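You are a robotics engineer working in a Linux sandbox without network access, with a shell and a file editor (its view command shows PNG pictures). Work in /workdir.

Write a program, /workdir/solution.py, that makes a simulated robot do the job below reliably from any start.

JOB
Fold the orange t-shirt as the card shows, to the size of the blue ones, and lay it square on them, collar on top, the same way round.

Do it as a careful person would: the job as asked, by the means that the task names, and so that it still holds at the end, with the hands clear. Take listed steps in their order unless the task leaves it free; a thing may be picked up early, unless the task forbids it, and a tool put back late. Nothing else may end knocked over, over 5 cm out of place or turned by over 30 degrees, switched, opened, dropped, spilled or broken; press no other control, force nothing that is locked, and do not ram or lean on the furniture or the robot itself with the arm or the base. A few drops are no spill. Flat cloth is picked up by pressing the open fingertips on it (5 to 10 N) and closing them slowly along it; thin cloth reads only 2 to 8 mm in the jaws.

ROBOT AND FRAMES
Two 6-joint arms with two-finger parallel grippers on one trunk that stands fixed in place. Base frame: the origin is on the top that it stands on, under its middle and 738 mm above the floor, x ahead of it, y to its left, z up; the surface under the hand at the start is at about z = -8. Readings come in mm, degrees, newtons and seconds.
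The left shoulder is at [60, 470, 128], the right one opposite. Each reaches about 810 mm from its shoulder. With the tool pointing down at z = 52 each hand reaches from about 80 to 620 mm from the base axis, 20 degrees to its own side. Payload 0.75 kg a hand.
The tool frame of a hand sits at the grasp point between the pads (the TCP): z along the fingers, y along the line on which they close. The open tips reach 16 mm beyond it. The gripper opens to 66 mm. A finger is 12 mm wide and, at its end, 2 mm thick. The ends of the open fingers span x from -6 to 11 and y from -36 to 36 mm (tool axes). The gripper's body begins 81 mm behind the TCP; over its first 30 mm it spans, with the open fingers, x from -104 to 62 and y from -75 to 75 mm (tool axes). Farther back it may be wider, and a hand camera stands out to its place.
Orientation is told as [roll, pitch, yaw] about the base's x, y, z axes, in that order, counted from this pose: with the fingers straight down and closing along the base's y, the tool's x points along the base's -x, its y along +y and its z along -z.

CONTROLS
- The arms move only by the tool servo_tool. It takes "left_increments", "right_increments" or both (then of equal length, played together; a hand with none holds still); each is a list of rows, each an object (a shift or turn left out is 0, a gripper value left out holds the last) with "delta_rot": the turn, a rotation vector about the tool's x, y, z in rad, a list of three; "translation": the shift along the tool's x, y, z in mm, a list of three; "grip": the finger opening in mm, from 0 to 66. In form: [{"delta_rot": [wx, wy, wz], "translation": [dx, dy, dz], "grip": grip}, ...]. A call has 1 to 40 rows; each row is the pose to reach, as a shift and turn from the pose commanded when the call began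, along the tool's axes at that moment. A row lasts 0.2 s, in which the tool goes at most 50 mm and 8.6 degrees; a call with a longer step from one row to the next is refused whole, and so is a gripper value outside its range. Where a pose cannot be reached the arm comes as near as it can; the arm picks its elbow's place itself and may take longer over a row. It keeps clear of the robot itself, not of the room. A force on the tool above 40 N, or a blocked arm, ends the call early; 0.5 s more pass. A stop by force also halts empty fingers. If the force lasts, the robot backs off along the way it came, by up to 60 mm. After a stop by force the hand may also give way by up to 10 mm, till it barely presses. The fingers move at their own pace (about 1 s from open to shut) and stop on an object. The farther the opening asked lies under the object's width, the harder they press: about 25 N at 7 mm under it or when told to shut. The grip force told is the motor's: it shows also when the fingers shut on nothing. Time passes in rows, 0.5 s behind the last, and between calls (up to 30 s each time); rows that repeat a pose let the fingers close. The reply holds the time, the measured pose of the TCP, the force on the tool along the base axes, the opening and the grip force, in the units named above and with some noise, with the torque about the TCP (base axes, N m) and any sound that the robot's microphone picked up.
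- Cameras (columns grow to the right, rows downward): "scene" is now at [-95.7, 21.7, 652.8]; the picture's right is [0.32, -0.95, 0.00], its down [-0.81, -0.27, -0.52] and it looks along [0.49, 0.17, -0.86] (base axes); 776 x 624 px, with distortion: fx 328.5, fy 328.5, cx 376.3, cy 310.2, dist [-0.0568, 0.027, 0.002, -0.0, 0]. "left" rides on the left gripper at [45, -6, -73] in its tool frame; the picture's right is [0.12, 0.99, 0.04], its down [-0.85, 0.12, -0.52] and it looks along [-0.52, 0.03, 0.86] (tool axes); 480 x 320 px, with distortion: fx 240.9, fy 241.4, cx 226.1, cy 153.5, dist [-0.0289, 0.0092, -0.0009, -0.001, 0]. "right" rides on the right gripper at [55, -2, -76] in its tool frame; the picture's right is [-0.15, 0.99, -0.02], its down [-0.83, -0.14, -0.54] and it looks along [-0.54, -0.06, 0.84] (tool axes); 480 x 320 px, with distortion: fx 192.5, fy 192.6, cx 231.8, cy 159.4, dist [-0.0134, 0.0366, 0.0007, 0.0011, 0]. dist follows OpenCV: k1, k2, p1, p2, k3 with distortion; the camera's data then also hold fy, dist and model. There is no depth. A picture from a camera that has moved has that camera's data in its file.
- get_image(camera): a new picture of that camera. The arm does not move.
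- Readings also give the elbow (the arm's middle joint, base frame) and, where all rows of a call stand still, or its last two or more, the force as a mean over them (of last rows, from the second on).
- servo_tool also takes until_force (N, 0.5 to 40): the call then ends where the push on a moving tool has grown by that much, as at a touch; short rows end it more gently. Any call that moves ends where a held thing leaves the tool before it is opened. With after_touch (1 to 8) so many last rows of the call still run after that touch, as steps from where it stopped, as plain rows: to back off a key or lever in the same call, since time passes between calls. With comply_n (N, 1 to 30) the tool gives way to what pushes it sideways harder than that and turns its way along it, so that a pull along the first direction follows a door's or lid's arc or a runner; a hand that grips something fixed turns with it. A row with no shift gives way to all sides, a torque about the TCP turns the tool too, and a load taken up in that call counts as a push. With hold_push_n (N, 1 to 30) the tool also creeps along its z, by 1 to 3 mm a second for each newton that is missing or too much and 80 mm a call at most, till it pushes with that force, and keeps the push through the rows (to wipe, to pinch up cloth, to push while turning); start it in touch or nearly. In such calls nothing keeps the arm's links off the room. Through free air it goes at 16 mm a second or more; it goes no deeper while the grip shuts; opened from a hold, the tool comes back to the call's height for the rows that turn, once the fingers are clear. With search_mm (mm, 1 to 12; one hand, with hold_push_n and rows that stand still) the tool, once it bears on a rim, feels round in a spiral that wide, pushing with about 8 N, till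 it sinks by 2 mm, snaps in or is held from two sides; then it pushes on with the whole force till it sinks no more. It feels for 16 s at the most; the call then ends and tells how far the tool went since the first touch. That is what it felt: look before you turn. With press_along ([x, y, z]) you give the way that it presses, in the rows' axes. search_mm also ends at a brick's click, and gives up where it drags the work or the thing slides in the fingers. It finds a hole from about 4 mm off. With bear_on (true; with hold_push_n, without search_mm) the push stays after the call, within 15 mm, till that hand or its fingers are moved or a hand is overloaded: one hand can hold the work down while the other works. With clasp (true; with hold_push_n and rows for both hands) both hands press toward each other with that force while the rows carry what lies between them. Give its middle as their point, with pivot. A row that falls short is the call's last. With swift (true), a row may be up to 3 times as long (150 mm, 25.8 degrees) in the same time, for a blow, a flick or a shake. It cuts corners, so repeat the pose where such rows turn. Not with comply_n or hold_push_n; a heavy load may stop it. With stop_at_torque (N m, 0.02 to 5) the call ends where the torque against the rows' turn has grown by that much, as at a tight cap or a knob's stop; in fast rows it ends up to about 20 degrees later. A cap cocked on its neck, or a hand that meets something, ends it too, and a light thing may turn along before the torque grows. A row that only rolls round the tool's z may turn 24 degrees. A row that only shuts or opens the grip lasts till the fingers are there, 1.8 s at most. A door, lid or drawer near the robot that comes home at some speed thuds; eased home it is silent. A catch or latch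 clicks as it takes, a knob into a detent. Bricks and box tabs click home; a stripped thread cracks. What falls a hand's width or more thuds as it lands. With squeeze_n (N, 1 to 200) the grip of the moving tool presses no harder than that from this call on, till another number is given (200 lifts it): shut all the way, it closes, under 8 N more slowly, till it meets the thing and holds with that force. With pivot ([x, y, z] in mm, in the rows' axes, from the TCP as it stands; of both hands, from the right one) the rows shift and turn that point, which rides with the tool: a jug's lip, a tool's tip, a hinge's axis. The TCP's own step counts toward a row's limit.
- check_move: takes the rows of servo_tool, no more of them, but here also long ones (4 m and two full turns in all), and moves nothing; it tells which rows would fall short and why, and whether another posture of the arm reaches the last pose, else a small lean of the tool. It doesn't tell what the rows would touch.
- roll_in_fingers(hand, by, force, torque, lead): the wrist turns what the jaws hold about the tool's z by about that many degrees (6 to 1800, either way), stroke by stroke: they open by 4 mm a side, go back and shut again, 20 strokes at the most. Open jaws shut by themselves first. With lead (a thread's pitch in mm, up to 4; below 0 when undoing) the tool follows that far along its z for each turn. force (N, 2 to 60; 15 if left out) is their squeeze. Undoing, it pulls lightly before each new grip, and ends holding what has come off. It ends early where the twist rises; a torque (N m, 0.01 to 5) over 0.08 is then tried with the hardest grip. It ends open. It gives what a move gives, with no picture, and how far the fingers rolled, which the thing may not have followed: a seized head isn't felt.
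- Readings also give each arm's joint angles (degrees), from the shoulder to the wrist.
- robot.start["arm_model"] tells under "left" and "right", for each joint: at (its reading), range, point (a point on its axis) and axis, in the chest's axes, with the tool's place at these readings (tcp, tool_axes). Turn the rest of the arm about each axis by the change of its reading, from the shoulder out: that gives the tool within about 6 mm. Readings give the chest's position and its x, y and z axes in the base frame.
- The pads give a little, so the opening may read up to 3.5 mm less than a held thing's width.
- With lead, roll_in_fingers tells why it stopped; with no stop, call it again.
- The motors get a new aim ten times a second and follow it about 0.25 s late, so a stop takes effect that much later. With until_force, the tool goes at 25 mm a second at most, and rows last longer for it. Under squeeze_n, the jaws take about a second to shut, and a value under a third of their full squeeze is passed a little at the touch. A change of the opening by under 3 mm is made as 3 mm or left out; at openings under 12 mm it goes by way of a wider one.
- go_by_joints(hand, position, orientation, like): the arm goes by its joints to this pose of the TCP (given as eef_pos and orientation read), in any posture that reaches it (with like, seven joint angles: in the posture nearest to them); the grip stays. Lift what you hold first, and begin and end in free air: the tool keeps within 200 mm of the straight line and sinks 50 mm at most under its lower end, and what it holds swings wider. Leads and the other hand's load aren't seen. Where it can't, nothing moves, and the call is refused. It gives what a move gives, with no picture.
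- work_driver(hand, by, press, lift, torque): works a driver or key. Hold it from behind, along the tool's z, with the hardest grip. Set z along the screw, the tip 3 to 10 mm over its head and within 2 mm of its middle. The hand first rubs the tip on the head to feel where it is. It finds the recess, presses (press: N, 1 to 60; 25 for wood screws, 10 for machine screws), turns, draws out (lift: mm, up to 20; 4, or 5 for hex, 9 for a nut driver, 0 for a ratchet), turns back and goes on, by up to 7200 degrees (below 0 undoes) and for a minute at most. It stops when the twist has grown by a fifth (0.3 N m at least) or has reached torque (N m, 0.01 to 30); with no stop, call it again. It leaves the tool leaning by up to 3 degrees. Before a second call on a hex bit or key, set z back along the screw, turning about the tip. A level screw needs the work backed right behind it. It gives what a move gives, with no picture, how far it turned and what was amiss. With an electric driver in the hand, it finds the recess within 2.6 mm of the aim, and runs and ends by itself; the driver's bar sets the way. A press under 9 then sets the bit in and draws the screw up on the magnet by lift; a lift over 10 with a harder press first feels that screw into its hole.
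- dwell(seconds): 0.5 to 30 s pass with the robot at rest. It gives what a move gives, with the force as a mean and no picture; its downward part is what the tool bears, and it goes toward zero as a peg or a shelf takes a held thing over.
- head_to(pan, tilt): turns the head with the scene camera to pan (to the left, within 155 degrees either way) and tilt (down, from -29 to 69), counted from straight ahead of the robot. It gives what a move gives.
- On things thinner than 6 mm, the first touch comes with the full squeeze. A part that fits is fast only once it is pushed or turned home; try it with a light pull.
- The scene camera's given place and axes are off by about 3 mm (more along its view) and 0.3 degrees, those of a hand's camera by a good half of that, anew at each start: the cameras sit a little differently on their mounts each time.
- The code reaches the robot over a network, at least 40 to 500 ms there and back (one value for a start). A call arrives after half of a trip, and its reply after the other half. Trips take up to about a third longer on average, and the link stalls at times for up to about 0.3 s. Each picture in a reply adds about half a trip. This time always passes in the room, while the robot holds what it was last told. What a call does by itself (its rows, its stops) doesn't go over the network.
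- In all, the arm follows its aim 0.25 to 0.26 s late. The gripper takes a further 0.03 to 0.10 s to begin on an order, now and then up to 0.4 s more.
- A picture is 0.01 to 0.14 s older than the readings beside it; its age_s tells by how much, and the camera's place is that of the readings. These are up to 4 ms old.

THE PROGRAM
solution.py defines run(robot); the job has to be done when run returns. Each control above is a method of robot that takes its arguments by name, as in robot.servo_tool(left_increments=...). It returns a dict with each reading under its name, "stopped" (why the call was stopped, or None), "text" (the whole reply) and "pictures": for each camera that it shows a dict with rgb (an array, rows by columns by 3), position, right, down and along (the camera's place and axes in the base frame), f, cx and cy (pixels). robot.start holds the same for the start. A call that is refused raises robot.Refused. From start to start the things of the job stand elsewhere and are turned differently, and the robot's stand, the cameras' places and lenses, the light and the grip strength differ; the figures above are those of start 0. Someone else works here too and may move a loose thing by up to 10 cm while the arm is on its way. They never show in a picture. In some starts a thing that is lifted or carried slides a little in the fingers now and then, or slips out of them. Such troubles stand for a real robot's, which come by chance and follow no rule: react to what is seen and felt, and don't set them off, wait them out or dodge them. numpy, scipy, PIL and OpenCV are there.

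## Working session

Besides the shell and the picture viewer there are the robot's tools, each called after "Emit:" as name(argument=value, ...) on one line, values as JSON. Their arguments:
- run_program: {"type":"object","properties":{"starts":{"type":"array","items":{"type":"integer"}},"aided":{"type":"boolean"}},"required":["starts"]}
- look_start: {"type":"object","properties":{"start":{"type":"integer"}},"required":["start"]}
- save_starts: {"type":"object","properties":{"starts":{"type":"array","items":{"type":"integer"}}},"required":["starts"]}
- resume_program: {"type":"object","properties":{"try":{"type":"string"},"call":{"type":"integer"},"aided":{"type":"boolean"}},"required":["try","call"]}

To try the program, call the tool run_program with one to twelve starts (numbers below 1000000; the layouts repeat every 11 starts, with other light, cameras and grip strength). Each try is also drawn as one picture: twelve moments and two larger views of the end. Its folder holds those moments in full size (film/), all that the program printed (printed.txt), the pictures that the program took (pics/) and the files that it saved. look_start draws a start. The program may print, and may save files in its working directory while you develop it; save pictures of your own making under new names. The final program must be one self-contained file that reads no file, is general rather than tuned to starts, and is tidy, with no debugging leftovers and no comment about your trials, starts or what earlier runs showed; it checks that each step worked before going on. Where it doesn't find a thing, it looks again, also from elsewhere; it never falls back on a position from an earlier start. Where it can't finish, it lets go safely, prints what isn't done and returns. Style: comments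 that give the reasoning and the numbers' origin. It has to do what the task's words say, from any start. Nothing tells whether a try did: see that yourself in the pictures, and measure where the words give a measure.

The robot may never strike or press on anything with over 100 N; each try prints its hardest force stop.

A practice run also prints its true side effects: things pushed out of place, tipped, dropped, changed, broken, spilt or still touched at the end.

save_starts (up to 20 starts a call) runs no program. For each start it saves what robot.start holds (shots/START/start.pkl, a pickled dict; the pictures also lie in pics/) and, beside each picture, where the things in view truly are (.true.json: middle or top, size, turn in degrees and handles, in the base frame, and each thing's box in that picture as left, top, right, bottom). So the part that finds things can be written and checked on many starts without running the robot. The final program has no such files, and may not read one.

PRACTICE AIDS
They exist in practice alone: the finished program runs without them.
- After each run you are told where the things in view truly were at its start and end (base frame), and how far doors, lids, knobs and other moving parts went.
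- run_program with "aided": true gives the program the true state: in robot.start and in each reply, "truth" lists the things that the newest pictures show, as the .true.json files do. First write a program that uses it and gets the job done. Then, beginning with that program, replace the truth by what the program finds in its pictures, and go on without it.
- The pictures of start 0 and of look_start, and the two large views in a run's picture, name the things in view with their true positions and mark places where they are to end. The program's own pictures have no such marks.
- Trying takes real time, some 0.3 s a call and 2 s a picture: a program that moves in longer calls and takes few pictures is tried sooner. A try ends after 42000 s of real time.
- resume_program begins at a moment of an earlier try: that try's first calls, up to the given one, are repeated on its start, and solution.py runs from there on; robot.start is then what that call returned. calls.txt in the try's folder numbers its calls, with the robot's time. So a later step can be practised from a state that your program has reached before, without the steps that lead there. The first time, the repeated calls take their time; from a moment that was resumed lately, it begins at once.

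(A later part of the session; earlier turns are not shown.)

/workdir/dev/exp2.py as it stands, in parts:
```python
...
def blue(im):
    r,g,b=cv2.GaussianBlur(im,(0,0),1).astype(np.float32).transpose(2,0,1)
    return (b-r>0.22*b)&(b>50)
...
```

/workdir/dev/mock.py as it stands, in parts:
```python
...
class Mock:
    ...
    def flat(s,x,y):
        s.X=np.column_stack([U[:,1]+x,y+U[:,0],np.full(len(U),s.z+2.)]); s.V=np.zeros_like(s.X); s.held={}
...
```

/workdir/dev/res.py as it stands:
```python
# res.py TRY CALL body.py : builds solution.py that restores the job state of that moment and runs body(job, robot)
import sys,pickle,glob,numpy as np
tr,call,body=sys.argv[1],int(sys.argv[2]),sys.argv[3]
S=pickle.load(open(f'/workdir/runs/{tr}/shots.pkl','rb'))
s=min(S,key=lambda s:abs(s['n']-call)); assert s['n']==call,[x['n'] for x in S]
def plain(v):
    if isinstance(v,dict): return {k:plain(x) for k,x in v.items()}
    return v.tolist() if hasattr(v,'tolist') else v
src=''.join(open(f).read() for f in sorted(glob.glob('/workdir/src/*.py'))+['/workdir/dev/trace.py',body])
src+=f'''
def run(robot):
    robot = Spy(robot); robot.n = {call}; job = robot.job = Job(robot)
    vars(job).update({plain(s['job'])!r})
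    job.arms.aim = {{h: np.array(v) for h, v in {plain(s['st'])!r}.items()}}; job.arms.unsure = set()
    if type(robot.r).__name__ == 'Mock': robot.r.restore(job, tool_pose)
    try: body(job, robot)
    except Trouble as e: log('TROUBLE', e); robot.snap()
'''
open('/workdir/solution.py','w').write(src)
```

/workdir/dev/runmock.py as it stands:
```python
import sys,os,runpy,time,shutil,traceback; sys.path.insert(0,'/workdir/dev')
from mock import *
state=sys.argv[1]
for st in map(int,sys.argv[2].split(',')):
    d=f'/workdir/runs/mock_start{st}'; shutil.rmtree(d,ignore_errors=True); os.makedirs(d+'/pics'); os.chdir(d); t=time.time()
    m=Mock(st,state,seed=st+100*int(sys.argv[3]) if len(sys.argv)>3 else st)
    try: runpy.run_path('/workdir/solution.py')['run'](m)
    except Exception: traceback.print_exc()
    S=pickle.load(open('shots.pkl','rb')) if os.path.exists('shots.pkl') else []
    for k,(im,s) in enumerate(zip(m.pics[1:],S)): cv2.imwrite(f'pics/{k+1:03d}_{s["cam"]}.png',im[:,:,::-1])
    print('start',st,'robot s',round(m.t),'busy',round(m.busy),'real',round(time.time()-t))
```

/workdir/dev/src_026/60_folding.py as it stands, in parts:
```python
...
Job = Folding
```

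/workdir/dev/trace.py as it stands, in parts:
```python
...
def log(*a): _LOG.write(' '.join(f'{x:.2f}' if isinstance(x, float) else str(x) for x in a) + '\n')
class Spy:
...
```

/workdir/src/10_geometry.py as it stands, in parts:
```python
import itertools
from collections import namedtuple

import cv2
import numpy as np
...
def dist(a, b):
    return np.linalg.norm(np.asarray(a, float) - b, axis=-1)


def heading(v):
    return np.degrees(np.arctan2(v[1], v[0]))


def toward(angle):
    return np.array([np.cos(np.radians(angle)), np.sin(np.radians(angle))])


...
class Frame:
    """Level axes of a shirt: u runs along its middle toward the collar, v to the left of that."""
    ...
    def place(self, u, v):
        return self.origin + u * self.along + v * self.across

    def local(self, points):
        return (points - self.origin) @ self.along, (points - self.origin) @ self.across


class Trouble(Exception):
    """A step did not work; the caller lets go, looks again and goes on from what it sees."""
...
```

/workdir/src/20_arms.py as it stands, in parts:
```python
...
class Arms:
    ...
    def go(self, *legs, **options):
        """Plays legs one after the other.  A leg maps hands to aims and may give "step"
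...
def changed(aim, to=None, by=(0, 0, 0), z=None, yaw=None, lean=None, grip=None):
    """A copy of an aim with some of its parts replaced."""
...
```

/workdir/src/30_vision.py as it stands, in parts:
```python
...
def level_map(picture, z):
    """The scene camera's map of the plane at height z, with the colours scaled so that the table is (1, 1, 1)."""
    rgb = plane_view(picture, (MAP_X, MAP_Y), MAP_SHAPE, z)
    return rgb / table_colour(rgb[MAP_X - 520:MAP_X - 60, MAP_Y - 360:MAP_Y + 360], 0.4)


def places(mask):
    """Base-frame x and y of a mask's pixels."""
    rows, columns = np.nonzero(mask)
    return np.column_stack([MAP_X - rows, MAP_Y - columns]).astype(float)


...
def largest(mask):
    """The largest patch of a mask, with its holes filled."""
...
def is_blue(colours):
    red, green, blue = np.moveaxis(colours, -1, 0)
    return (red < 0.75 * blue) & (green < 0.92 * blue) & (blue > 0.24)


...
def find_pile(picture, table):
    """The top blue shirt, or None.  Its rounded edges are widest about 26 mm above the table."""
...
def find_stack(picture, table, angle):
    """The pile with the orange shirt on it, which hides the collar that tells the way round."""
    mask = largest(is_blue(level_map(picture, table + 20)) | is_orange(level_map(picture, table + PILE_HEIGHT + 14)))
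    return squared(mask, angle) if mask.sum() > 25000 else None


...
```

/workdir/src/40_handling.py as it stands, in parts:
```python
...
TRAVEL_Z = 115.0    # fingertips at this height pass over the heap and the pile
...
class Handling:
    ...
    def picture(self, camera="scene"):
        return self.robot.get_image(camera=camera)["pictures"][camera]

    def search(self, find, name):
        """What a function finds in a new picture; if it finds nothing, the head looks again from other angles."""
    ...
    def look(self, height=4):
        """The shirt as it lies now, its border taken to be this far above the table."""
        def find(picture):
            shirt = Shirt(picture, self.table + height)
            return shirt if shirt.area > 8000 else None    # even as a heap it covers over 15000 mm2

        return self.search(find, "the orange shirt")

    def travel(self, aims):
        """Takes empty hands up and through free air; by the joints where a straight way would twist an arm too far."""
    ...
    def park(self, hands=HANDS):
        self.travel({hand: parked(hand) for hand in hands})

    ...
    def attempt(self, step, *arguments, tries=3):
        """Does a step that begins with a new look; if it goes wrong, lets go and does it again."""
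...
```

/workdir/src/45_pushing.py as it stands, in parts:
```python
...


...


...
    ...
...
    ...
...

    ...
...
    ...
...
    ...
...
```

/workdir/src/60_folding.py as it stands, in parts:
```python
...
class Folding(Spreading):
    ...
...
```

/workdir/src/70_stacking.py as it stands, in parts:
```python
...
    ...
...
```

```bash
                lower_tip = (1 - share) * aim[6] / 2 * max(abs(tool_axes(aim)[2, 1]) - np.sin(np.radians(5)), 0)
                shift = at(shifts[hand] + share * sweeps[hand], height + lower_tip - 5 * give(hand, aim))
                legs[hand] = clear_of_mast(hand, changed(aim, by=shift, grip=(1 - share) * aim[6]))
            return legs

        rise = [closing(1, 0), closing(1, 1.5), closing(1, 3), {**closing(1, lift), "rows": 2}]
        try:
            # At their full squeeze the closing fingers jolt the arm into a stop on force.
            self.arms.go({**closing(0, 1.5), "rows": 3}, closing(0.2, 0), closing(0.5, -1), closing(0.8, -1), *rise, squeeze_n=20)
        except Slip:    # also told when a pleat collapses between the fingers
            self.arms.go(*rise)
        self.check_hold(grips)
        return shifts

'''+s[b:]
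open('src/40_handling.py','w').write(s)

s=open('src/20_arms.py').read()
s=s.replace('''    """Of each hand's postures, the cheapest pair in which the hands clear each other,
    as (cost, {hand: aim}); (inf, None) if there is none."""''','''    """Of each hand's postures, the aims of the cheapest pair in which the hands clear each other, or None."""''')
s=s.replace('return left[0] + right[0], {"left": left[1], "right": right[1]}\n    return np.inf, None','return {"left": left[1], "right": right[1]}\n    return None')
open('src/20_arms.py','w').write(s)
E
cat > src/45_pushing.py <<'E'
# ---------------------------------------------------------------------------
# Sliding the pile.  Only the middle of the table is within reach of both hands,
# and both the folding and the laying need it.  So the pile is slid aside, then
# to the middle, and at last, with the shirt on it, back to where it stood.
# ---------------------------------------------------------------------------

MM_PER_DEGREE = 2.5    # a corner of the pile is 140 mm from its middle

# A push on the side whose inward normal has the heading face, at a point of the pile, which shifts and turns
# the pile so much; all in the pile's axes, from its middle.
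Push = namedtuple("Push", "face contact shift turn")


def possible_pushes(pile):
    """Pushes in which the pile follows two fingertips without slipping.  A thing that slides on a table turns
    by d / r^2 per mm, where the force passes its middle by d, and r = 75 mm is the mean radius of its underside."""
    pushes = []
    for face, slant, lever in itertools.product((0, 90, 180, 270), range(-28, 29, 7), range(-36, 37, 6)):
        depth, half = np.roll([pile.length, pile.width], face // 90) / 2
        aside = -(lever + depth * toward(slant)[1]) / toward(slant)[0]
        for length in range(20, 290, 15):
            turn = np.degrees(lever * length / 75**2)
            if abs(aside) < half - 48 and abs(turn) < 55:    # both fingers stay off the corners
                pushes.append(Push(face, aside * toward(face + 90) - depth * toward(face),
                                   length * toward(face + slant + turn / 2), turn))
    return pushes


def pushed(pile, push, share):
    """The pile's axes, from its middle, after a share of a push."""
    start = Frame(pile.middle, pile.along)
    return Frame(start.place(*(share * push.shift)), toward(heading(pile.along) + share * push.turn))


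def still_to_go(frame, goal):
    return np.array([*frame.local(goal.origin), MM_PER_DEGREE * wrap(heading(goal.along) - heading(frame.along))])


def trespass(points, shirt):
    """By how much points come too near the trunk's foot, the arms' base plates, the table's far edge or the shirt."""
    x, y = points.T
    return max((60 - np.hypot(x, y)).max(), np.minimum(185 - x, abs(y) - 350).max(), x.max() - 530, 0,
               20 - value_at(shirt.distance, points).min() if shirt else 0)


class Pushing(Handling):
    home = None       # where the pile has to end, from its middle
    stacked = False   # whether the orange shirt lies on it

    def see_pile(self, turned=0.0):
        """Finds the pile anew, which has turned by about this angle."""
        if self.stacked:
            angle = heading(self.pile.along) + turned
            self.pile = self.search(lambda picture: find_stack(picture, self.table, angle), "the pile")
        else:
            self.pile = self.search(lambda picture: find_pile(picture, self.table), "the pile")
        log('pile', self.pile.middle, heading(self.pile.along), self.pile.width, self.pile.length)  #DEV

    def check_pile(self):
        """Finds the untouched pile anew.  If someone has moved it, that is where it is wanted."""
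        before = self.pile.middle
        self.see_pile()
        if dist(before, self.pile.middle) > 25 and dist(before, self.home.origin) < 10:
            self.home = Frame(self.pile.middle, self.pile.along)

    def push_aims(self, push, hand, lean):
        """A hand's aims for a push, from 25 mm short of the pile on; None if its arm cannot follow them."""
        aims, yaw = [], heading(self.pile.along) + push.face
        arm = heading(outward(hand, pushed(self.pile, push, 0.5).place(*push.contact)))
        yaw = arm + wrap(yaw + push.turn / 2 - arm, 180) - push.turn / 2
        # The soft pile and the soft arm together yield by 10 mm.  The tips push the lowest shirt at half its height.
        for share, ahead in ((0, -25), (0, 5), (0.25, 10), (0.5, 10), (0.75, 10), (1, 10), (1, -15)):
            frame = pushed(self.pile, push, share)
            normal = toward(heading(frame.along) + push.face)
            aims.append(np.array([*(frame.place(*push.contact) + ahead * normal), self.floor[hand] + 13,
                                  yaw + share * push.turn, *(lean * normal), 66.0]))
            if elbow(hand, aims[-1]) is None:
                return None
        return aims if all(mast_gap(balls(hand, aim)) > MARGIN for aim in aims) else None

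    def plan_push(self, goal, shirt):
        """The push that gets the pile nearest to a goal, or to where one more push would get it there."""
        pile, pushes = self.pile, possible_pushes(self.pile)
        effects = np.array([[*push.shift, MM_PER_DEGREE * push.turn] for push in pushes])
        rests = np.array([still_to_go(pushed(pile, push, 1), goal) for push in pushes])
        costs = (cKDTree(np.vstack([effects, np.zeros(3)])).query(rests)[0] + 0.6 * np.linalg.norm(rests, axis=1)
                 + 0.03 * np.linalg.norm(effects, axis=1))
        rim = [(u * pile.length / 2, v * pile.width / 2) for u, v in itertools.product((-1, 0, 1), repeat=2)]

        def nearness(frame, points):
            return trespass(np.array([frame.place(*point) for point in points]), shirt)

        allowed = 5 + max(nearness(frame, rim) for frame in (Frame(pile.middle, pile.along), goal))
        for push in (pushes[index] for index in np.argsort(costs)[:1500]):
            fingers = [push.contact - 25 * toward(push.face) + side * 35 * toward(push.face + 90) for side in (1, -1)]
            if all(nearness(pushed(pile, push, share), rim + fingers) <= allowed for share in (0, 0.35, 0.7, 1)):
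                # The fingers lean forward, so that they touch only the lowest shirt.
                for lean, hand in itertools.product((20, 12, 30), HANDS):
                    aims = self.push_aims(push, hand, lean)
                    if aims:
                        return push, hand, aims
        raise Trouble("no hand can push the pile that way")

    def push_pile(self, goal):
        push, hand, aims = self.plan_push(goal, None if self.stacked else self.look())
        log('push', hand, push.face, push.contact, '->', pushed(self.pile, push, 1).origin, heading(pushed(self.pile, push, 1).along))  #DEV
        self.travel({hand: changed(aims[0], z=TRAVEL_Z)})
        u, v = Frame(self.pile.middle, self.pile.along).local(places(largest(is_blue(level_map(self.picture(), self.table + 26)))))
        if np.count_nonzero((abs(u) > self.pile.length / 2 + 22) | (abs(v) > self.pile.width / 2 + 22)) > 600 and not self.stacked:
            self.park([hand])
            self.check_pile()
            return
        try:
            self.arms.go({hand: aims[0], "step": 35}, *[{hand: aim, "step": 30} for aim in aims[1:]])
        finally:
            self.park([hand])
            self.see_pile(push.turn)

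    def slide_pile(self, goal, arrived):
        """Pushes the pile toward a goal until a function of what is still to go says that it has arrived."""
        for _ in range(7):
            if arrived(still_to_go(Frame(self.pile.middle, self.pile.along), goal)):
                return
            self.attempt(self.push_pile, goal)
        raise Trouble("the pile does not get to where it is pushed")


E
cat > src/50_spreading.py <<'E'
# ---------------------------------------------------------------------------
# Step 1 of the card: face down, spread flat.
# ---------------------------------------------------------------------------

HEM_X = 122.0    # the spread shirt reaches from here, just before the trunk, to the end of the arms' common reach


class Spreading(Pushing):
    side = 1    # the side of the table, 1 for the left, on which the pile does not stand

    def feel_table(self):
        """Sets both hands down on bare spots, a little deeper each time, till the table holds them up."""
        colours = level_map(self.picture(), 0.0)
        room = ndimage.distance_transform_edt(~(largest(is_orange(colours)) | largest(is_blue(colours))))
        aims = {}
        for hand in HANDS:
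            spots = np.array([(x, y * SIDE[hand]) for y in (130, 200, 270, 340) for x in (440, 480, 330, 140)], float)
            spot = spots[np.argmax(np.minimum(value_at(room, spots), 60))]
            aims[hand] = changed(parked(hand), to=at(spot, 0), yaw=heading(outward(hand, spot)), grip=20)
        aims = self.hover(aims, 20)
        for z in range(-2, -40, -5):
            self.arms.go({**{hand: changed(aim, z=z) for hand, aim in aims.items()}, "step": 8})
            self.floor = {hand: self.arms.measured(hand)[2] for hand in HANDS}
            if min(self.floor.values()) > z + 1.5:
                break
        self.table = float(np.mean(list(self.floor.values())))
        self.park()

    def survey(self):
        for hand in HANDS:
            self.arms.jump(hand, parked(hand))
        self.robot.head_to(pan=0, tilt=HEAD_TILT)
        self.feel_table()
        self.see_pile()
        self.home = Frame(self.pile.middle, self.pile.along)
        self.side = 1 if self.pile.middle[1] < 0 else -1

    def lengthwise(self):
        """Both hands can lay the shirt only along x; of the two ways, the one nearer to the pile's own."""
        return np.array([np.sign(self.home.along[0]) or 1.0, 0.0])

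    def clear_table(self):
        """Slides the pile beyond the reach of the spread shirt's sleeves."""
        self.slide_pile(Frame([320, -385 * self.side], self.lengthwise()),
                        lambda _: (self.side * self.pile.points[:, 1]).max() < -262)

    def draw_out(self, height):
        """Takes a heap in its middle at this height and drags it away from the pile, so that an end of the shirt trails."""
        arms, side = self.arms, self.side
        middle = self.look(height - 10).points.mean(0)
        hand = "left" if middle[1] + 30 * side > 0 else "right"
        aim = changed(parked(hand), to=at(middle, self.floor[hand] + height), yaw=heading(outward(hand, middle)))
        arms.go({hand: changed(aim, z=140)}, {hand: aim, "step": 35},
                *[{hand: changed(aim, by=[0, 0, -1.2 * k], grip=0)} for k in (1, 2, 3, 4, 5)],
                {hand: changed(aim, z=200, grip=0)}, squeeze_n=20)
        self.check_hold([hand])
        arms.go({hand: self.carried(hand, [310, -70 * side, 370])},
                {hand: self.carried(hand, [310, side * (250 if SIDE[hand] == side else 190), 45]), "step": 45})
        self.let_go([hand])
        return "heap"

    def pass_on(self, hand):
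        """Lets the shirt hang from one hand, trails its lowest point on the table and takes that with the other."""
        arms, other = self.arms, OTHER[hand]
        if arms.aim[other][6] == 0:
            aside = arms.aim[hand][:2] + 50 * SIDE[hand] * unit(self.span())
            arms.go({hand: self.carried(hand, at(aside, 330))},
                    {hand: self.carried(hand, at(aside, 420)), other: changed(arms.aim[other], grip=50)})
        arms.go({hand: self.carried(hand, [285, -60 * SIDE[hand], 520]), other: parked(other)}, {},
                {hand: self.carried(hand, [300, 205 * SIDE[hand], 250]), "step": 40})
        self.check_hold([hand])
        shirt = self.look()
        self.pinch(shirt, {other: corner_grip(shirt, shirt.farthest([0, SIDE[other]]), 17)})

    def lay_diagonally(self, shirt, turn):
        """From any grip the lowest point is a far end of the shirt, so passing it on ends with one hand at a
        corner of the hem and the other at the opposite shoulder.  Laid down so, it shows a third corner."""
        for angle in turn - 90 * self.side + np.array([0, 45, -45, 90, -90, 135, -135, 180]):
            tip = shirt.farthest(toward(angle))
            hand = "left" if tip[1] + 100 * toward(angle)[1] > 0 else "right"
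            grips = {hand: corner_grip(shirt, tip, 17)}
            if self.stances(grips, 90):
                break
        self.pinch(shirt, grips, slack=90)
        self.pass_on(hand)
        self.pass_on(OTHER[hand])
        y = 25 * self.side
        self.arms.go(self.pair([340, y], 340, 400))
        width = self.stretch(480)
        self.arms.go(self.pair([450, y], 310, width), {**self.pair([180, y], 30, width), "step": 45})
        self.let_go(HANDS)
        return "diagonal"

    def corner_grips(self, shirt, left, right):
        """Grips of the left and the right hand on these two points, or None if the arms would have to cross."""
        grips = {"left": corner_grip(shirt, left, 13, 40), "right": corner_grip(shirt, right, 13, 40)}
        return grips if abs(wrap(heading(left - right) - 90)) < 140 and self.stances(grips, 90) else None

    def hang(self, shirt, grips, width):
        """Lets the shirt hang from two grips that are at most this far apart.  Returns their distance."""
        self.pinch(shirt, grips, slack=90)
        self.lift_pair(np.array([340, 0]), 445)
        return self.stretch(width)

    def lay_by_hem(self, shirt, grips):
        """Lays the shirt toward the robot; the side that faced the robot comes to lie underneath."""
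        width = self.hang(shirt, grips, 298)
        self.robot.snap()  #DEV
        self.arms.go(*[{**self.pair([x, 0], z, width), "step": step}
                       for x, z, step in ((550, 428, 40), (HEM_X + 70, 40, 45), (HEM_X, 12, 30))])
        self.let_go(HANDS, away={hand: np.array([-12, 15 * SIDE[hand]]) for hand in HANDS})
        return "hem"

    def lay_by_shoulders(self, shirt, grips):
        """Lays the shirt so that its hem lies open and, once taken up, leaves the front facing the robot."""
        width = self.hang(shirt, grips, 275)
        if len(self.look(200).white_print()) > 300:
            # The front faces the robot already.  Sideways on, the hands can swap sides and so keep it that way.
            angle, legs = 90 - 90 * self.side, [(300, -110, 430), (290, 215, 130), (290, 215, 60)]
        else:
            angle, legs = 90, [(500, 0, 425), (200, 0, 100), (150, 0, 45)]
        log('shoulders', angle)  #DEV
        self.lift_pair(np.array([legs[0][0], self.side * legs[0][1]]), legs[0][2], angle)
        self.arms.go(*[{**self.pair([x, self.side * y], z, width, angle), "step": 42} for x, y, z in legs[1:]])
        self.let_go(HANDS)
        return "shoulders" if angle == 90 else "sideways"

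    def fetch(self, shirt, corners):
        """Drags the shirt by the farther of two corners to where both hands reach them."""
        tip = max(corners.left, corners.right, key=lambda point: dist(point, [280, 0]))
        way = np.array([280, 0]) - (corners.left + corners.right) / 2
        hand = "left" if tip[1] + way[1] / 2 > 0 else "right"
        self.pinch(shirt, {hand: corner_grip(shirt, tip)}, slack=90)
        self.arms.go({hand: self.carried(hand, at(tip + way, 50))})
        self.let_go([hand])
        return "fetch"

    def lay_anew(self, shirt, pattern, done):
        """Takes the next step toward the spread shirt and returns its name; done lists the steps so far."""
        if shirt.area < 45000 and done[-1:] != ["heap"] and done[-2:] != ["failed"] * 2:
            return self.draw_out(25 if done else 48)
        hem, shoulders = pattern.hem, pattern.shoulders
        # Taken straight, the hem keeps the upper side up; taken crosswise, it turns the shirt over.
        straight, crosswise = (hem.left, hem.right), (hem.right, hem.left)
        if done[-1:] == ["sideways"]:
            hem_ways = [straight]
        elif pattern.face_up or done[-1:] == ["shoulders"]:
            hem_ways = [crosswise]
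        else:
            hem_ways = [straight, crosswise]
        if done[-3:] == ["hem"] * 3:
            hem_ways = []
        stuck = done[-2:] == ["failed"] * 2 or (len(done) > 6 and "diagonal" not in done[-7:])
        if pattern.score > 23 and not stuck:
            for most in (55, 100):
                for lay, corners, ways in ((self.lay_by_hem, hem, hem_ways),
                                           (self.lay_by_shoulders, shoulders, itertools.permutations(shoulders[:2]))):
                    for way in ways if corners.miss < most and dist(corners.left, corners.right) > 150 else ():
                        grips = self.corner_grips(shirt, *way)
                        if grips:
                            return lay(shirt, grips)
        return self.lay_diagonally(shirt, (0, 0, 50, -50)[len(done) % 4])

    def spread_out(self):
        done = []
        for _ in range(16):
            shirt = self.look()
            pattern = Pattern(shirt)
            log('pattern', shirt.area, float(pattern.score), heading(pattern.along), 'hem', pattern.hem.miss, 'sh', pattern.shoulders.miss, 'up', pattern.face_up)  #DEV
            if shirt.area > 120000 and abs(heading(pattern.along)) < 20 and len(shirt.white_print()) < 300:
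                spread = Spread(shirt)
                log('spread', spread.origin, heading(spread.along), 'w', spread.width, 'l', spread.length, 'sl', spread.sleeve, 'miss', spread.missing)  #DEV
                # A smooth shirt measures about 310 by 418 mm; a sleeve that reaches under 168 mm may be tucked under.
                fault = max(294 - spread.width, 406 - spread.length, 168 - spread.sleeve, spread.missing - 16)
                if fault <= 2 * max(done.count("hem") - 2, 0) and dist(spread.origin, [HEM_X, 0]) < 45:
                    return
            if self.arms.reply['time_s'] > self.cap: raise SystemExit  #DEV
            try:
                done.append(self.attempt(self.lay_anew, shirt, pattern, done, tries=1))
            except Trouble:
                done.append("failed")
            log('STEP', done[-1])  #DEV
        raise Trouble("the shirt does not come to lie spread out")


E
cat > src/60_folding.py <<'E'
# ---------------------------------------------------------------------------
# Steps 2 and 3 of the card: sides and sleeves in, hem up to the collar.
# ---------------------------------------------------------------------------


def end_grips(oblong, depth):
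    """Grips of both hands on the end of an oblong that is opposite the collar, a little in from its corners."""
    u, v = oblong.local(oblong.points)
    grips = {}
    for side in (1, -1):
        out = np.median(border(u, side * v, u.min() + 25, u.min() + 60)) - 24
        edge = oblong.place(-np.median(border(side * v, -u, out - 10, out + 10)), side * out)
        grips["left" if side * oblong.along[0] > 0 else "right"] = edge_grip(edge, oblong.along, depth)
    return grips


class Folding(Spreading):
    def fold_side(self, shirt, middle, side):
        """Folds one side in by its sleeve and its corner of the hem; the edge stays taut between the hands."""
        inward = -side * middle.across
        corner, sleeve = shirt.farthest(-inward - middle.along), shirt.farthest(0.6 * middle.along - inward)
        sleeve_hand, hem_hand = HANDS[::side]
        grips = {sleeve_hand: edge_grip(sleeve, -shirt.pointing(sleeve), 22), hem_hand: corner_grip(shirt, corner, 11, 34)}
        shifts = self.pinch(shirt, grips, slack=60, lift=14)
        radii = {hand: side * middle.local(grip.point)[1] - self.pile.width / 2 for hand, grip in grips.items()}
        hinges = {hand: grip.point + shifts[hand] + radii[hand] * inward for hand, grip in grips.items()}
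        hinges[hem_hand] -= 6 * middle.along
        log('fold', *radii.values())  #DEV

        def leg(across, up, rest, lean):
            """Each hand so many radii inward and up from its hinge.  The round fold takes up 20 mm of the flap.
            The short flap at the hem is too stiff to turn over by itself, so that hand rolls it over."""
            return {**apart({hand: self.tilted(
                hand, at(hinges[hand] + inward * (across * radii[hand] - max(across, 0) * 20),
                         self.floor[hand] + up * radii[hand] + rest + (5 if hand == sleeve_hand else 0)),
                -inward * lean * (1 if hand == hem_hand else 0.3)) for hand in HANDS}), "step": 32}

        self.arms.go(leg(-0.62, 0.5, 28, 35), leg(0, 0.75, 26, 70), leg(0.9, 0.2, 32, 70), leg(1, 0, 20, 60))
        self.check_hold(HANDS)
        self.let_go(HANDS, away={hand: 20 * inward for hand in HANDS}, opening=24)

    def fold_left_side(self):
        shirt = self.look()
        self.fold_side(shirt, Spread(shirt), 1)

    def fold_right_side(self):
        """The second fold runs parallel to the first, the pile's width from it."""
        shirt = self.look()
        x, y = shirt.points.T
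        edge = border(x, y, x.min() + 70, x.max() - 50)
        slope, start = np.polyfit(72 + 4 * np.arange(len(edge)), edge, 1)
        first = Frame([x.min(), start], [1, slope])
        log('edge', first.origin, heading(first.along))  #DEV
        self.fold_side(shirt, Frame(first.place(0, -self.pile.width / 2), first.along), -1)

    def fold_hem_up(self):
        shirt = self.look(8)
        strip = Oblong(shirt.points, [1, 0])
        grips = end_grips(strip, 26)
        shifts = self.pinch(shirt, grips, lift=14)
        half = dist(grips["left"].point, grips["right"].point) / 2 + 4
        # The round fold takes up 10 mm.  The hem stays 8 to 30 mm short of the collar, so that it does not stick out.
        end = np.clip(2 * (strip.length - self.pile.length) - 10, strip.length - 30, strip.length - 8) - 26

        def leg(u, z, lean):
            return {**apart({hand: self.tilted(hand, at(strip.place(u, SIDE[hand] * half) + shifts[hand], self.floor[hand] + z),
                                               -lean * strip.along) for hand in HANDS}), "step": 32}

        # Up and down at 45 degrees, the cloth hangs straight from the hands and does not drag the rest along.
        self.arms.go(leg(95, 100, 0), leg(end / 2, end / 2, 0), leg(end - 130, 158, 10), leg(end - 45, 73, 20), leg(end, 24, 20))
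        self.check_hold(HANDS)
        self.let_go(HANDS, away={hand: 25 * strip.along for hand in HANDS}, opening=26)

    def check_size(self, oblong, length, leeway):
        """Raises Trouble unless the shirt is folded to the pile's width and this length, with nothing sticking out."""
        u, v = oblong.local(oblong.points)
        beyond = max(abs(v).max() - oblong.width / 2, abs(u - oblong.length / 2).max() - oblong.length / 2)
        log('size', oblong.middle, heading(oblong.along), 'w', oblong.width, 'l', oblong.length, 'beyond', beyond, 'fill', len(u) / oblong.width / oblong.length)  #DEV
        if max(abs(oblong.width - self.pile.width), abs(oblong.length - length) * self.pile.length / length, beyond) > 17 + leeway:
            raise Trouble(f"the shirt is folded to {oblong.width:.0f} by {oblong.length:.0f} mm, with {beyond:.0f} mm sticking out")

    def fold(self, leeway):
        self.attempt(self.fold_left_side)
        self.attempt(self.fold_right_side)
        self.check_size(Oblong(self.look(8).points, [1, 0]), 2 * self.pile.length, leeway)
        self.attempt(self.fold_hem_up)
        self.check_size(squared(self.look(14).mask, 0), self.pile.length, leeway)


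E
cat > src/70_stacking.py <<'E'
# ---------------------------------------------------------------------------
# Step 4 of the card: turn it over, onto the pile.
# ---------------------------------------------------------------------------


class Stacking(Folding):
    def slide_packet(self, angle, goal, wanted):
        """Slides the folded shirt, whose heading is about angle, to a place and a wanted heading.
        Four fingertips pin all its layers together, so that it keeps its shape."""
        packet = squared(self.look(14).mask, angle)
        turn = wrap(wanted - heading(packet.along))
        log('slide', packet.middle, heading(packet.along), packet.width, packet.length)  #DEV

        def leg(share, z, step):
            # In a turn the soft arms cut the corner, by about 14 mm each in 90 degrees.
            line, half = toward(90 + (share - 1 / 3) * turn), 60 + 14 * share * abs(turn) / 90
            middle = packet.middle + share * (goal - packet.middle)
            return {**{hand: facing(hand, middle + SIDE[hand] * half * line, self.floor[hand] + z, -SIDE[hand] * line, 60)
                       for hand in HANDS}, "step": step}

        self.arms.go(leg(0, 80, 48), *[leg(share, 9, 25) for share in np.linspace(0, 1, 7)], leg(1, 80, 40))
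        self.park()

    def swap_places(self):
        """Slides the packet aside and the pile into the middle.  Turning the packet over will swap its ends,
        so it is left pointing against the pile."""
        goal = np.array([280, 190 * self.side])
        if self.lengthwise()[0] < 0:
            self.attempt(self.slide_packet, 0, goal, 0)
        else:
            self.attempt(self.slide_packet, 0, np.array([320, 100 * self.side]), -90 * self.side, tries=1)
            self.attempt(self.slide_packet, -90 * self.side, goal, 180, tries=1)
        self.check_pile()
        self.slide_pile(Frame([305, -55 * self.side], self.lengthwise()), lambda rest: np.linalg.norm(rest) < 28)

    def holding(self, frame, spots, back, z, pitch=0, step=32):
        """A leg with the hands over their spots (u, v) in a frame, so much nearer to its collar and pointing toward that."""
        return {**{hand: pitched(facing(hand, frame.place(u + back, v), self.floor[hand] + z, -np.sign(v) * frame.across, 0),
                                 pitch * frame.along) for hand, (u, v) in spots.items()}, "step": step}

    def turn_over_onto_pile(self):
        """Hung from its fold, the packet stays flat.  It is laid down with the other face up, the collar first."""
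        arms, pile, shirt = self.arms, self.pile, self.look(14)
        packet = squared(shirt.mask, heading(-pile.along))
        log('packet', packet.middle, heading(packet.along), packet.width, packet.length)  #DEV
        grips = end_grips(packet, 30)
        spots = {hand: packet.local(grip.point) for hand, grip in grips.items()}
        self.pinch(shirt, grips, lift=14, aims=self.holding(packet, spots, 0, 0))
        hang = packet.length - 30
        arms.go(self.holding(packet, spots, 35, 100), self.holding(packet, spots, 60, hang + PILE_HEIGHT + 35))
        self.check_hold(HANDS)
        self.robot.snap()  #DEV
        # 3 mm outward each keep the fold taut.
        spots = {hand: (u + (pile.length - packet.length) / 2, -v - 3 * np.sign(v)) for hand, (u, v) in spots.items()}
        frame, top = Frame(pile.origin, pile.along), PILE_HEIGHT
        self.stacked = True
        for tries_left in (2, 1, 0):
            # The loose ends are swept over the table and the pile's edge, or the hem would curl under.
            arms.go(*[self.holding(frame, spots, *leg) for leg in (
                (hang + 70, top + hang + 30), (hang + 70, top + hang - 30), (hang + 30, top + hang - 55, 5),
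                (hang - 100, top + hang - 55, 20), (30, top + 65, 30), (6, top + 20, 32))])
            self.check_hold(HANDS)
            points = self.look(top + 14).points
            laid = Oblong(points[pile.local(points)[0] > 55], pile.along, by_sides=False)
            miss = pile.place((pile.length + packet.length) / 2, 0) - laid.place(laid.length, 0) + 6 * pile.along
            log('laid', Frame([0, 0], pile.along).local(miss), laid.width)  #DEV
            frame.origin = frame.origin + miss * min(1, 30 / max(np.linalg.norm(miss), 1))
            if (abs(miss @ pile.across) < 7 and -18 < miss @ pile.along < 12) or not tries_left:
                break
            arms.go(self.holding(frame, spots, 70, top + 110, 20), self.holding(frame, spots, hang - 40, top + hang + 35))
        arms.go(self.holding(frame, spots, 0, top + 18, 32))
        self.let_go(HANDS, away={hand: -35 * pile.along for hand in HANDS})

    def pat(self):
        """Presses the air out of the packet, from the collar to the fold."""
        def leg(u, z):
            spots = {hand: (u, 56 * SIDE[hand] * np.sign(self.pile.along[0])) for hand in HANDS}
            aims = self.holding(self.pile, spots, 0, PILE_HEIGHT + z)
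            return {**{hand: changed(aims[hand], grip=44) for hand in HANDS}, "step": 40 if z > 30 else 22}

        self.arms.go(leg(0.75 * self.pile.length, 80),
                     *[leg(share * self.pile.length, z) for share in (0.75, 0.5, 0.22) for z in (55, 4, 4, 55)])
        self.park()


class Job(Stacking):
    def work(self):
        self.attempt(self.survey)
        self.clear_table()
        self.spread_out()
        self.fold(20)
        self.swap_places()
        self.attempt(self.turn_over_onto_pile, tries=1)
        self.look(54)
        self.attempt(self.pat, tries=1)
        self.look(54)
        self.slide_pile(self.home, lambda rest: np.linalg.norm(rest) < 28)
E
sed -i 's/^from scipy.spatial.transform import Rotation/from scipy.spatial import cKDTree\nfrom scipy.spatial.transform import Rotation/' src/10_geometry.py
cat > dev/pushsim.py <<'E'
from lib import *
import time
def log(*a): pass
H=[3,1,-163,-152,7,136,-177,28,-14,-122,-138]; C=[(224,-185),(262,-213),(297,303),(337,285),(133,-166),(357,276),(293,385),(310,-434),(187,-200),(266,215),(422,362)]
rng=np.random.default_rng(int(sys.argv[1]))
class P: pass
def mk(c,h):
    p=P(); p.middle=np.array(c,float); p.along=toward(h); p.length=213.; p.width=180.; F=Frame(c,p.along); p.points=np.array([F.place(a*106,b*90) for a in(1,-1) for b in(1,-1)]); return p
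for k,(c,h) in enumerate(zip(C,H)):
    j=Job.__new__(Job); j.floor={'left':-5,'right':-5}; j.pile=mk(c,h); j.home=Frame(c,toward(h)); j.side=1 if c[1]<0 else -1; out=[]; t=time.time()
    def push_pile(goal):
        push,hand,aims=j.plan_push(goal,None); F=pushed(j.pile,push,1); L=np.linalg.norm(push.shift)
        j.pile=mk(F.origin+rng.normal(0,3+L*.04,2),heading(F.along)+rng.normal(0,1+L*.012)); out.append(f'{hand[0]}{push.face//90}({j.pile.middle[0]:.0f},{j.pile.middle[1]:.0f},{heading(j.pile.along):.0f})')
    j.push_pile=push_pile; j.recover=lambda:None
    try:
        j.clear_table(); out.append('|'); j.slide_pile(Frame([305,-55*j.side],j.lengthwise()),lambda r:np.linalg.norm(r)<28); out.append('|'); j.slide_pile(j.home,lambda r:np.linalg.norm(r)<28)
    except Trouble as e: out.append(str(e))
    print(k,c,h,*out,f'{time.time()-t:.1f}s')
E
cd dev && python3 pushsim.py 0
```

```text
0 (224, -185) 3 r3(344,-384,5) | r1(320,-117,7) r1(316,-48,-2) | l3(226,-188,-2) 0.8s
1 (262, -213) 1 r3(307,-387,-3) | r1(278,-120,-4) r1(306,-55,-1) | l3(276,-226,0) 0.8s
2 (297, 303) -163 l3(309,383,-179) | l1(300,102,-178) l1(301,51,179) | r3(293,238,-169) l3(291,302,-164) 1.1s
3 (337, 285) -152 l3(348,371,-178) | l1(311,113,-177) l1(303,57,-177) | r3(358,235,-166) l3(333,282,-149) 1.1s
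4 (133, -166) 7 r0(355,-262,-23) r3(321,-390,-2) | r1(290,-132,6) r1(302,-52,0) | l3(216,-193,-9) r2(118,-147,10) 1.2s
5 (357, 276) 136 l0(309,349,175) l3(313,380,-180) | l1(316,133,-179) l1(304,51,179) | r3(321,240,136) l3(362,272,138) 1.2s
6 (293, 385) -177 | l1(303,132,-179) l1(300,54,-177) | r3(289,262,165) l3(278,391,-177) 0.9s
7 (310, -434) 28 | r1(288,-175,-2) r1(297,-57,-0) | l3(266,-267,24) r3(312,-416,24) 0.9s
8 (187, -200) -14 r0(346,-314,-9) r3(325,-385,3) | r1(323,-98,3) r1(297,-53,-1) | l3(176,-201,-14) 1.0s
9 (266, 215) -122 l2(329,343,-169) l3(320,398,179) | l1(330,143,-176) l1(293,59,179) | r3(292,156,-145) l3(266,213,-125) 1.4s
10 (422, 362) -138 l3(337,427,-176) | l1(320,154,-179) l1(305,59,177) | r3(403,217,174) l3(391,376,-140) l1(420,359,-135) 1.4s
```

```bash
cd /workdir && sed -i 's/range(20, 290, 15)/range(20, 360, 15)/; s/\*\[{hand: aim, "step": 30} for aim in aims\[1:\]\]/*[{hand: aim, "step": 35} for aim in aims[1:]]/' src/45_pushing.py && cat >> dev/trace.py <<'E'
def mock_hooks(job, robot):
    if type(robot.r).__name__ != 'Mock': return
    plan, see, st = job.plan_push, job.see_pile, []
    def plan2(goal, shirt):
        r = plan(goal, shirt); st[:] = [Frame(job.pile.middle, job.pile.along), pushed(job.pile, r[0], 1)]; return r
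    def see2(turned=0):
        if st:
            m = robot.r; mv = lambda p: [*st[1].place(*st[0].local(np.array(p[:2]))), p[2]]
            for t in m.blue: t['corners'] = [mv(c) for c in t['corners']]; t['centre'] = mv(t['centre'])
            m.pilepoly = np.array(m.blue[1]['corners'], np.float32)[:, :2]
            if job.stacked: m.X = np.array([mv(p) for p in m.X])
            st.clear()
        see(turned)
    job.plan_push, job.see_pile = plan2, see2
E
sed -i "s/    try: body(job, robot)/    mock_hooks(job, robot); job.cap = 1e9\n    try: body(job, robot)/" dev/res.py
cat > dev/exp6.py <<'E'
def run(robot):
    robot = Spy(robot); job = robot.job = Job(robot); job.cap = 260; mock_hooks(job, robot)
    try: job.work()
    except Trouble as e: log('GAVE UP', e)
    except SystemExit: log('CAP')
E
cat > dev/b6.py <<'E'
def body(job, robot):
    job.see_pile(); job.home = Frame(job.pile.middle, job.pile.along)
    if type(robot.r).__name__ == 'Mock': job.fold(100)
    job.swap_places()
    job.attempt(job.turn_over_onto_pile, tries=1)
    job.look(54)
    job.attempt(job.pat, tries=1)
    job.look(54)
    job.slide_pile(job.home, lambda rest: np.linalg.norm(rest) < 28)
E
python3 dev/res.py 015_start6 105 dev/b6.py && python3 dev/runmock.py down 6 && grep -v "get_i\|servo\|note" runs/mock_start6/log.txt | cut -c1-200
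```

```text
start 6 robot s 249 busy 14 real 14
pile [291.4 386.6] -178.98 179.08 226.95
fold 116.56 51.33
edge [109.   99.3] -0.90
fold 120.15 60.27
size [319.3   5.1] -0.49 w 181.03 l 422.65 beyond 4.79 fill 0.98
size [412.7   4.2] 0.34 w 178.02 l 225.40 beyond 10.34 fill 0.99
slide [412.7   4.2] 0.34 178.02 225.40
pile [291.4 386.6] -178.98 179.08 226.95
push left 90 [ -0.  -89.5] -> [297.6  36.7] -178.98
143 t=69.4 r=4 head_ see2.see_pile.search
145 t=70.8 r=4 head_ see2.see_pile.search
146 t=72.0 r=4 head_ see2.see_pile.search
148 t=73.4 r=4 head_ see2.see_pile.search
149 t=74.6 r=4 head_ see2.see_pile.search
151 t=76.0 r=4 head_ see2.see_pile.search
TROUBLE push_pile the pile is not in view
push left 90 [ -0.  -89.5] -> [297.6  36.7] -178.98
pile [ 304.2 -310.2] -178.84 188.09 225.90
push right 270 [ 0. 94.] -> [297.1  39.7] -178.84
165 t=96.8 r=5 head_ see2.see_pile.search
167 t=98.2 r=5 head_ see2.see_pile.search
168 t=99.4 r=5 head_ see2.see_pile.search
170 t=100.8 r=5 head_ see2.see_pile.search
171 t=102.0 r=5 head_ see2.see_pile.search
173 t=103.4 r=5 head_ see2.see_pile.search
TROUBLE push_pile the pile is not in view
push right 270 [ 0. 94.] -> [297.1  39.7] -178.84
pile [289.8 386.5] -179.00 179.08 225.77
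push left 90 [ -0.  -89.5] -> [295.9  36.6] -179.00
187 t=124.2 r=7 head_ see2.see_pile.search
189 t=125.6 r=7 head_ see2.see_pile.search
190 t=126.8 r=7 head_ see2.see_pile.search
192 t=128.2 r=7 head_ see2.see_pile.search
193 t=129.4 r=7 head_ see2.see_pile.search
195 t=130.8 r=7 head_ see2.see_pile.search
TROUBLE push_pile the pile is not in view
push left 90 [ -0.  -89.5] -> [295.9  36.6] -179.00
pile [ 302.3 -310.2] -178.81 187.61 225.01
push right 270 [ 0.  93.8] -> [295.   39.8] -178.81
209 t=151.6 r=8 head_ see2.see_pile.search
211 t=153.0 r=8 head_ see2.see_pile.search
212 t=154.2 r=8 head_ see2.see_pile.search
214 t=155.6 r=8 head_ see2.see_pile.search
215 t=156.8 r=8 head_ see2.see_pile.search
217 t=158.2 r=8 head_ see2.see_pile.search
TROUBLE push_pile the pile is not in view
push right 270 [ 0.  93.8] -> [295.   39.8] -178.81
pile [287.4 386.1] -178.70 178.11 225.60
push left 90 [ -0.  -89.1] -> [295.3  36.2] -178.70
231 t=179.0 r=10 head_ see2.see_pile.search
233 t=180.4 r=10 head_ see2.see_pile.search
234 t=181.6 r=10 head_ see2.see_pile.search
236 t=183.0 r=10 head_ see2.see_pile.search
237 t=184.2 r=10 head_ see2.see_pile.search
239 t=185.6 r=10 head_ see2.see_pile.search
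TROUBLE push_pile the pile is not in view
push left 90 [ -0.  -89.1] -> [295.3  36.2] -178.70
pile [ 303.2 -310.3] -178.78 188.11 225.70
push right 270 [ 0.  94.1] -> [295.7  39.6] -178.78
253 t=206.4 r=11 head_ see2.see_pile.search
255 t=207.8 r=11 head_ see2.see_pile.search
256 t=209.0 r=11 head_ see2.see_pile.search
258 t=210.4 r=11 head_ see2.see_pile.search
259 t=211.6 r=11 head_ see2.see_pile.search
261 t=213.0 r=11 head_ see2.see_pile.search
TROUBLE push_pile the pile is not in view
push right 270 [ 0.  94.1] -> [295.7  39.6] -178.78
pile [288.3 386.6] -178.94 179.10 225.81
push left 90 [ -0.  -89.5] -> [294.8  36.7] -178.94
275 t=233.8 r=12 head_ see2.see_pile.search
277 t=235.2 r=13 head_ see2.see_pile.search
278 t=236.4 r=13 head_ see2.see_pile.search
280 t=237.8 r=13 head_ see2.see_pile.search
281 t=239.0 r=13 head_ see2.see_pile.search
283 t=240.4 r=13 head_ see2.see_pile.search
TROUBLE push_pile the pile is not in view
push left 90 [ -0.  -89.5] -> [294.8  36.7] -178.94
pile [ 301.3 -310.4] -178.79 187.61 224.87
TROUBLE the pile does not get to where it is pushed
```

```bash
cd /workdir && python3 - <<'E'
s=open('src/45_pushing.py').read()
a=s.index('    def push_pile(self, goal):')
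s=s[:a]+'''    def push_pile(self, goal):
        push, hand, aims = self.plan_push(goal, None if self.stacked else self.look())
        log('push', hand, push.face, push.contact, '->', pushed(self.pile, push, 1).origin, heading(pushed(self.pile, push, 1).along))  #DEV
        self.travel({hand: changed(aims[0], z=TRAVEL_Z)})
        # The hand may hide a part of the pile, but no blue may show beside where it was.
        u, v = pushed(self.pile, push, 0).local(places(largest(is_blue(level_map(self.picture(), self.table + 26)))))
        if np.count_nonzero((abs(u) > self.pile.length / 2 + 22) | (abs(v) > self.pile.width / 2 + 22)) > 600:
            raise Trouble("the pile is not where it was seen")
        self.turned = push.turn
        self.arms.go(*[{hand: aim, "step": 35} for aim in aims])
        self.park([hand])

    def slide_pile(self, goal, arrived):
        """Pushes the pile toward a goal until a function of what is still to go says that it has arrived."""
        for _ in range(9):
            self.see_pile()
            if arrived(np.linalg.norm(still_to_go(Frame(self.pile.middle, self.pile.along), goal))):
                return
            with suppress(Trouble):
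                self.attempt(self.push_pile, goal, tries=1)
        raise Trouble("the pile does not get to where it is pushed")


'''
a=s.index('    def see_pile(self'); b=s.index('    def push_aims')
s=s[:a]+'''    def see_pile(self):
        """Finds the pile anew.  If someone has moved it from its place before the robot did, that is its place now."""
        before = self.pile
        if self.stacked:
            angle = heading(before.along) + (self.turned or 0)
            self.pile = self.search(lambda picture: find_stack(picture, self.table, angle), "the pile")
        else:
            self.pile = self.search(lambda picture: find_pile(picture, self.table), "the pile")
        if before is None or (self.turned is None and dist(before.middle, self.home.origin) < 1):
            self.home = Frame(self.pile.middle, self.pile.along)
        self.turned = None
        log('pile', self.pile.middle, heading(self.pile.along), self.pile.width, self.pile.length)  #DEV

'''+s[b:]
s=s.replace('''    home = None       # where the pile has to end, from its middle
    stacked = False   # whether the orange shirt lies on it
''','''    home = None        # where the pile has to end, from its middle
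    stacked = False    # whether the orange shirt lies on it
    turned = None      # by how much a push has turned it since it was last seen; None if there was no push
''')
open('src/45_pushing.py','w').write(s)
s=open('src/70_stacking.py').read()
s=s.replace('        self.check_pile()\n','').replace('np.linalg.norm(rest) < 28','rest < 28')
open('src/70_stacking.py','w').write(s)
s=open('src/50_spreading.py').read()
s=s.replace('        self.home = Frame(self.pile.middle, self.pile.along)\n','')
open('src/50_spreading.py','w').write(s)
s=open('src/10_geometry.py').read()
s=s.replace('from collections import namedtuple\n','from collections import namedtuple\nfrom contextlib import suppress\n')
open('src/10_geometry.py','w').write(s)
s=open('dev/trace.py').read()
s=s.replace('def see2(turned=0):','def see2():').replace('see(turned)','see()').replace('''    job.plan_push, job.see_pile = plan2, see2
''','''    slide = job.slide_packet
    def slide2(angle, goal, wanted):
        slide(angle, goal, wanted); m = robot.r; A, B = Frame((m.X.min(0) + m.X.max(0))[:2] / 2, toward(angle)), Frame(goal, toward(wanted))
        m.X = np.array([[*B.place(*A.local(p[:2])), p[2]] for p in m.X])
    job.plan_push, job.see_pile, job.slide_packet = plan2, see2, slide2
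''')
open('dev/trace.py','w').write(s)
E
sed -i 's/np.linalg.norm(rest) < 28/rest < 28/' dev/b6.py
cat > dev/exp7.py <<'E'
def run(robot):
    robot = Spy(robot); job = robot.job = Job(robot); job.cap = 260; mock_hooks(job, robot)
    job.spread_out = lambda: robot.r.flat(110, 0)
    try: job.work()
    except Trouble as e: log('GAVE UP', e)
E
sh dev/build.sh dev/exp7.py; python3 dev/runmock.py down 0,4,5,10; for s in 0 4 5 10; do echo == $s; grep -h "^TROUBLE\|^GAP\|^GAVE\|^laid\|^push\|^packet" -A0 runs/mock_start$s/log.txt | grep -v "^--" | cut -c1-150; done; grep -h -A1 "^GAP" runs/mock_start{0,5}/log.txt | cut -c1-200
```

```text
start 0 robot s 157 busy 37 real 8
start 4 robot s 171 busy 37 real 9
start 5 robot s 156 busy 30 real 8
start 10 robot s 159 busy 36 real 8
== 0
push right 270 [-46.6  87.6] -> [ 340.9 -385.1] 2.46
push right 90 [ 11.  -89.8] -> [290.7 -52.9] 1.32
packet [275.7 189.5] 177.35 180.86 222.72
laid (np.float64(26.334582108468844), np.float64(-3.520484086538122)) 182.64
laid (np.float64(35.19463698607795), np.float64(-3.4635455571960474)) 182.19
laid (np.float64(-2.3272411467492495), np.float64(-0.9847866204693241)) 184.19
push left 270 [48.  90.3] -> [ 227.1 -192.5] 1.72
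== 4
push right 0 [-105.2   38.6] -> [ 359.1 -259.2] -22.79
push right 270 [-7.3 88.2] -> [ 317.1 -376.8] -0.73
push right 90 [ -0. -89.] -> [323.3 -56.1] -0.93
packet [273.7 188. ] 177.78 177.10 224.05
laid (np.float64(35.019769960137346), np.float64(-0.7877745800002239)) 161.05
laid (np.float64(29.78119418670031), np.float64(-3.7120726716107444)) 176.05
laid (np.float64(6.871055511616466), np.float64(-3.0234506931683214)) 174.04
push left 270 [53.3 87.5] -> [ 221.6 -209.8] -11.99
push right 180 [109.2 -22.7] -> [ 123.8 -165.1] 7.67
== 5
push left 0 [-109.2   17.3] -> [303.4 354.5] 169.92
push left 270 [14.4 91. ] -> [321.1 384.6] -179.84
push left 90 [ -0. -90.] -> [321.  50.] -179.84
packet [ 276.2 -188.5] -0.87 177.04 225.66
laid (np.float64(-23.506797772319345), np.float64(-3.40472047274006)) 183.52
laid (np.float64(6.939170045179415), np.float64(0.6239177062688893)) 180.04
push right 270 [ 2.4 89.6] -> [338.1 234.8] 136.11
push left 270 [-28.3  90.5] -> [357.8 269. ] 136.00
== 10
push left 270 [-7.  89.8] -> [352.8 408.1] -169.34
push left 90 [-17.  -88.9] -> [319.2  75.2] 170.73
push left 90 [ -6. -88.] -> [309.4  58.3] 179.03
packet [ 278.  -189.5] 0.11 178.00 223.91
laid (np.float64(-42.36794682820955), np.float64(1.593060322740387)) 174.11
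laid (np.float64(22.989252537693968), np.float64(-1.670525828113332)) 179.08
laid (np.float64(-8.404234173992267), np.float64(-0.47164823565438185)) 183.11
push right 270 [48.1 90.4] -> [407.8 226.1] 175.29
push left 270 [ 2.3 89.8] -> [415.1 362.5] -141.91
```

```bash
cd /workdir && python3 dev/res.py 015_start6 105 dev/b6.py
```

```text
(no output)
```

Emit:
resume_program(try="015_start6", call=105, aided=true)

```text
start 6: the program ran to its end; ended at 370 s after 96 calls; force stops 9, the hardest at 40 N; side effects: cp pile was pushed out of place; cp pile was pushed out of place; picture: runs/027_start6/film.png
truly, at the start (base frame, mm): orange t-shirt middle [270.0, 3.0, 24.0], its own corners (two of the hem, then the upper outer ends) [[277.0, 54.0, -3.0], [289.0, -11.0, -4.0], [312.0, -75.0, -3.0], [217.0, 57.0, -3.0]], the middle of its top edge [270.0, -54.0, 17.0], 20% lying open; folded blue t-shirt middle [293.0, 385.0, 25.0]; folded blue t-shirt middle [287.0, 390.0, 5.0]
truly, at the end (base frame, mm): orange t-shirt middle [321.0, 124.0, 36.0], its own corners (two of the hem, then the upper outer ends) [[286.0, 34.0, -3.0], [263.0, 209.0, 9.0], [251.0, 236.0, -2.0], [255.0, 54.0, 33.0]], the middle of its top edge [215.0, 113.0, 38.0], 35% lying open; folded blue t-shirt middle [313.0, 118.0, 23.0]; folded blue t-shirt middle [305.0, 122.0, 5.0]
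```

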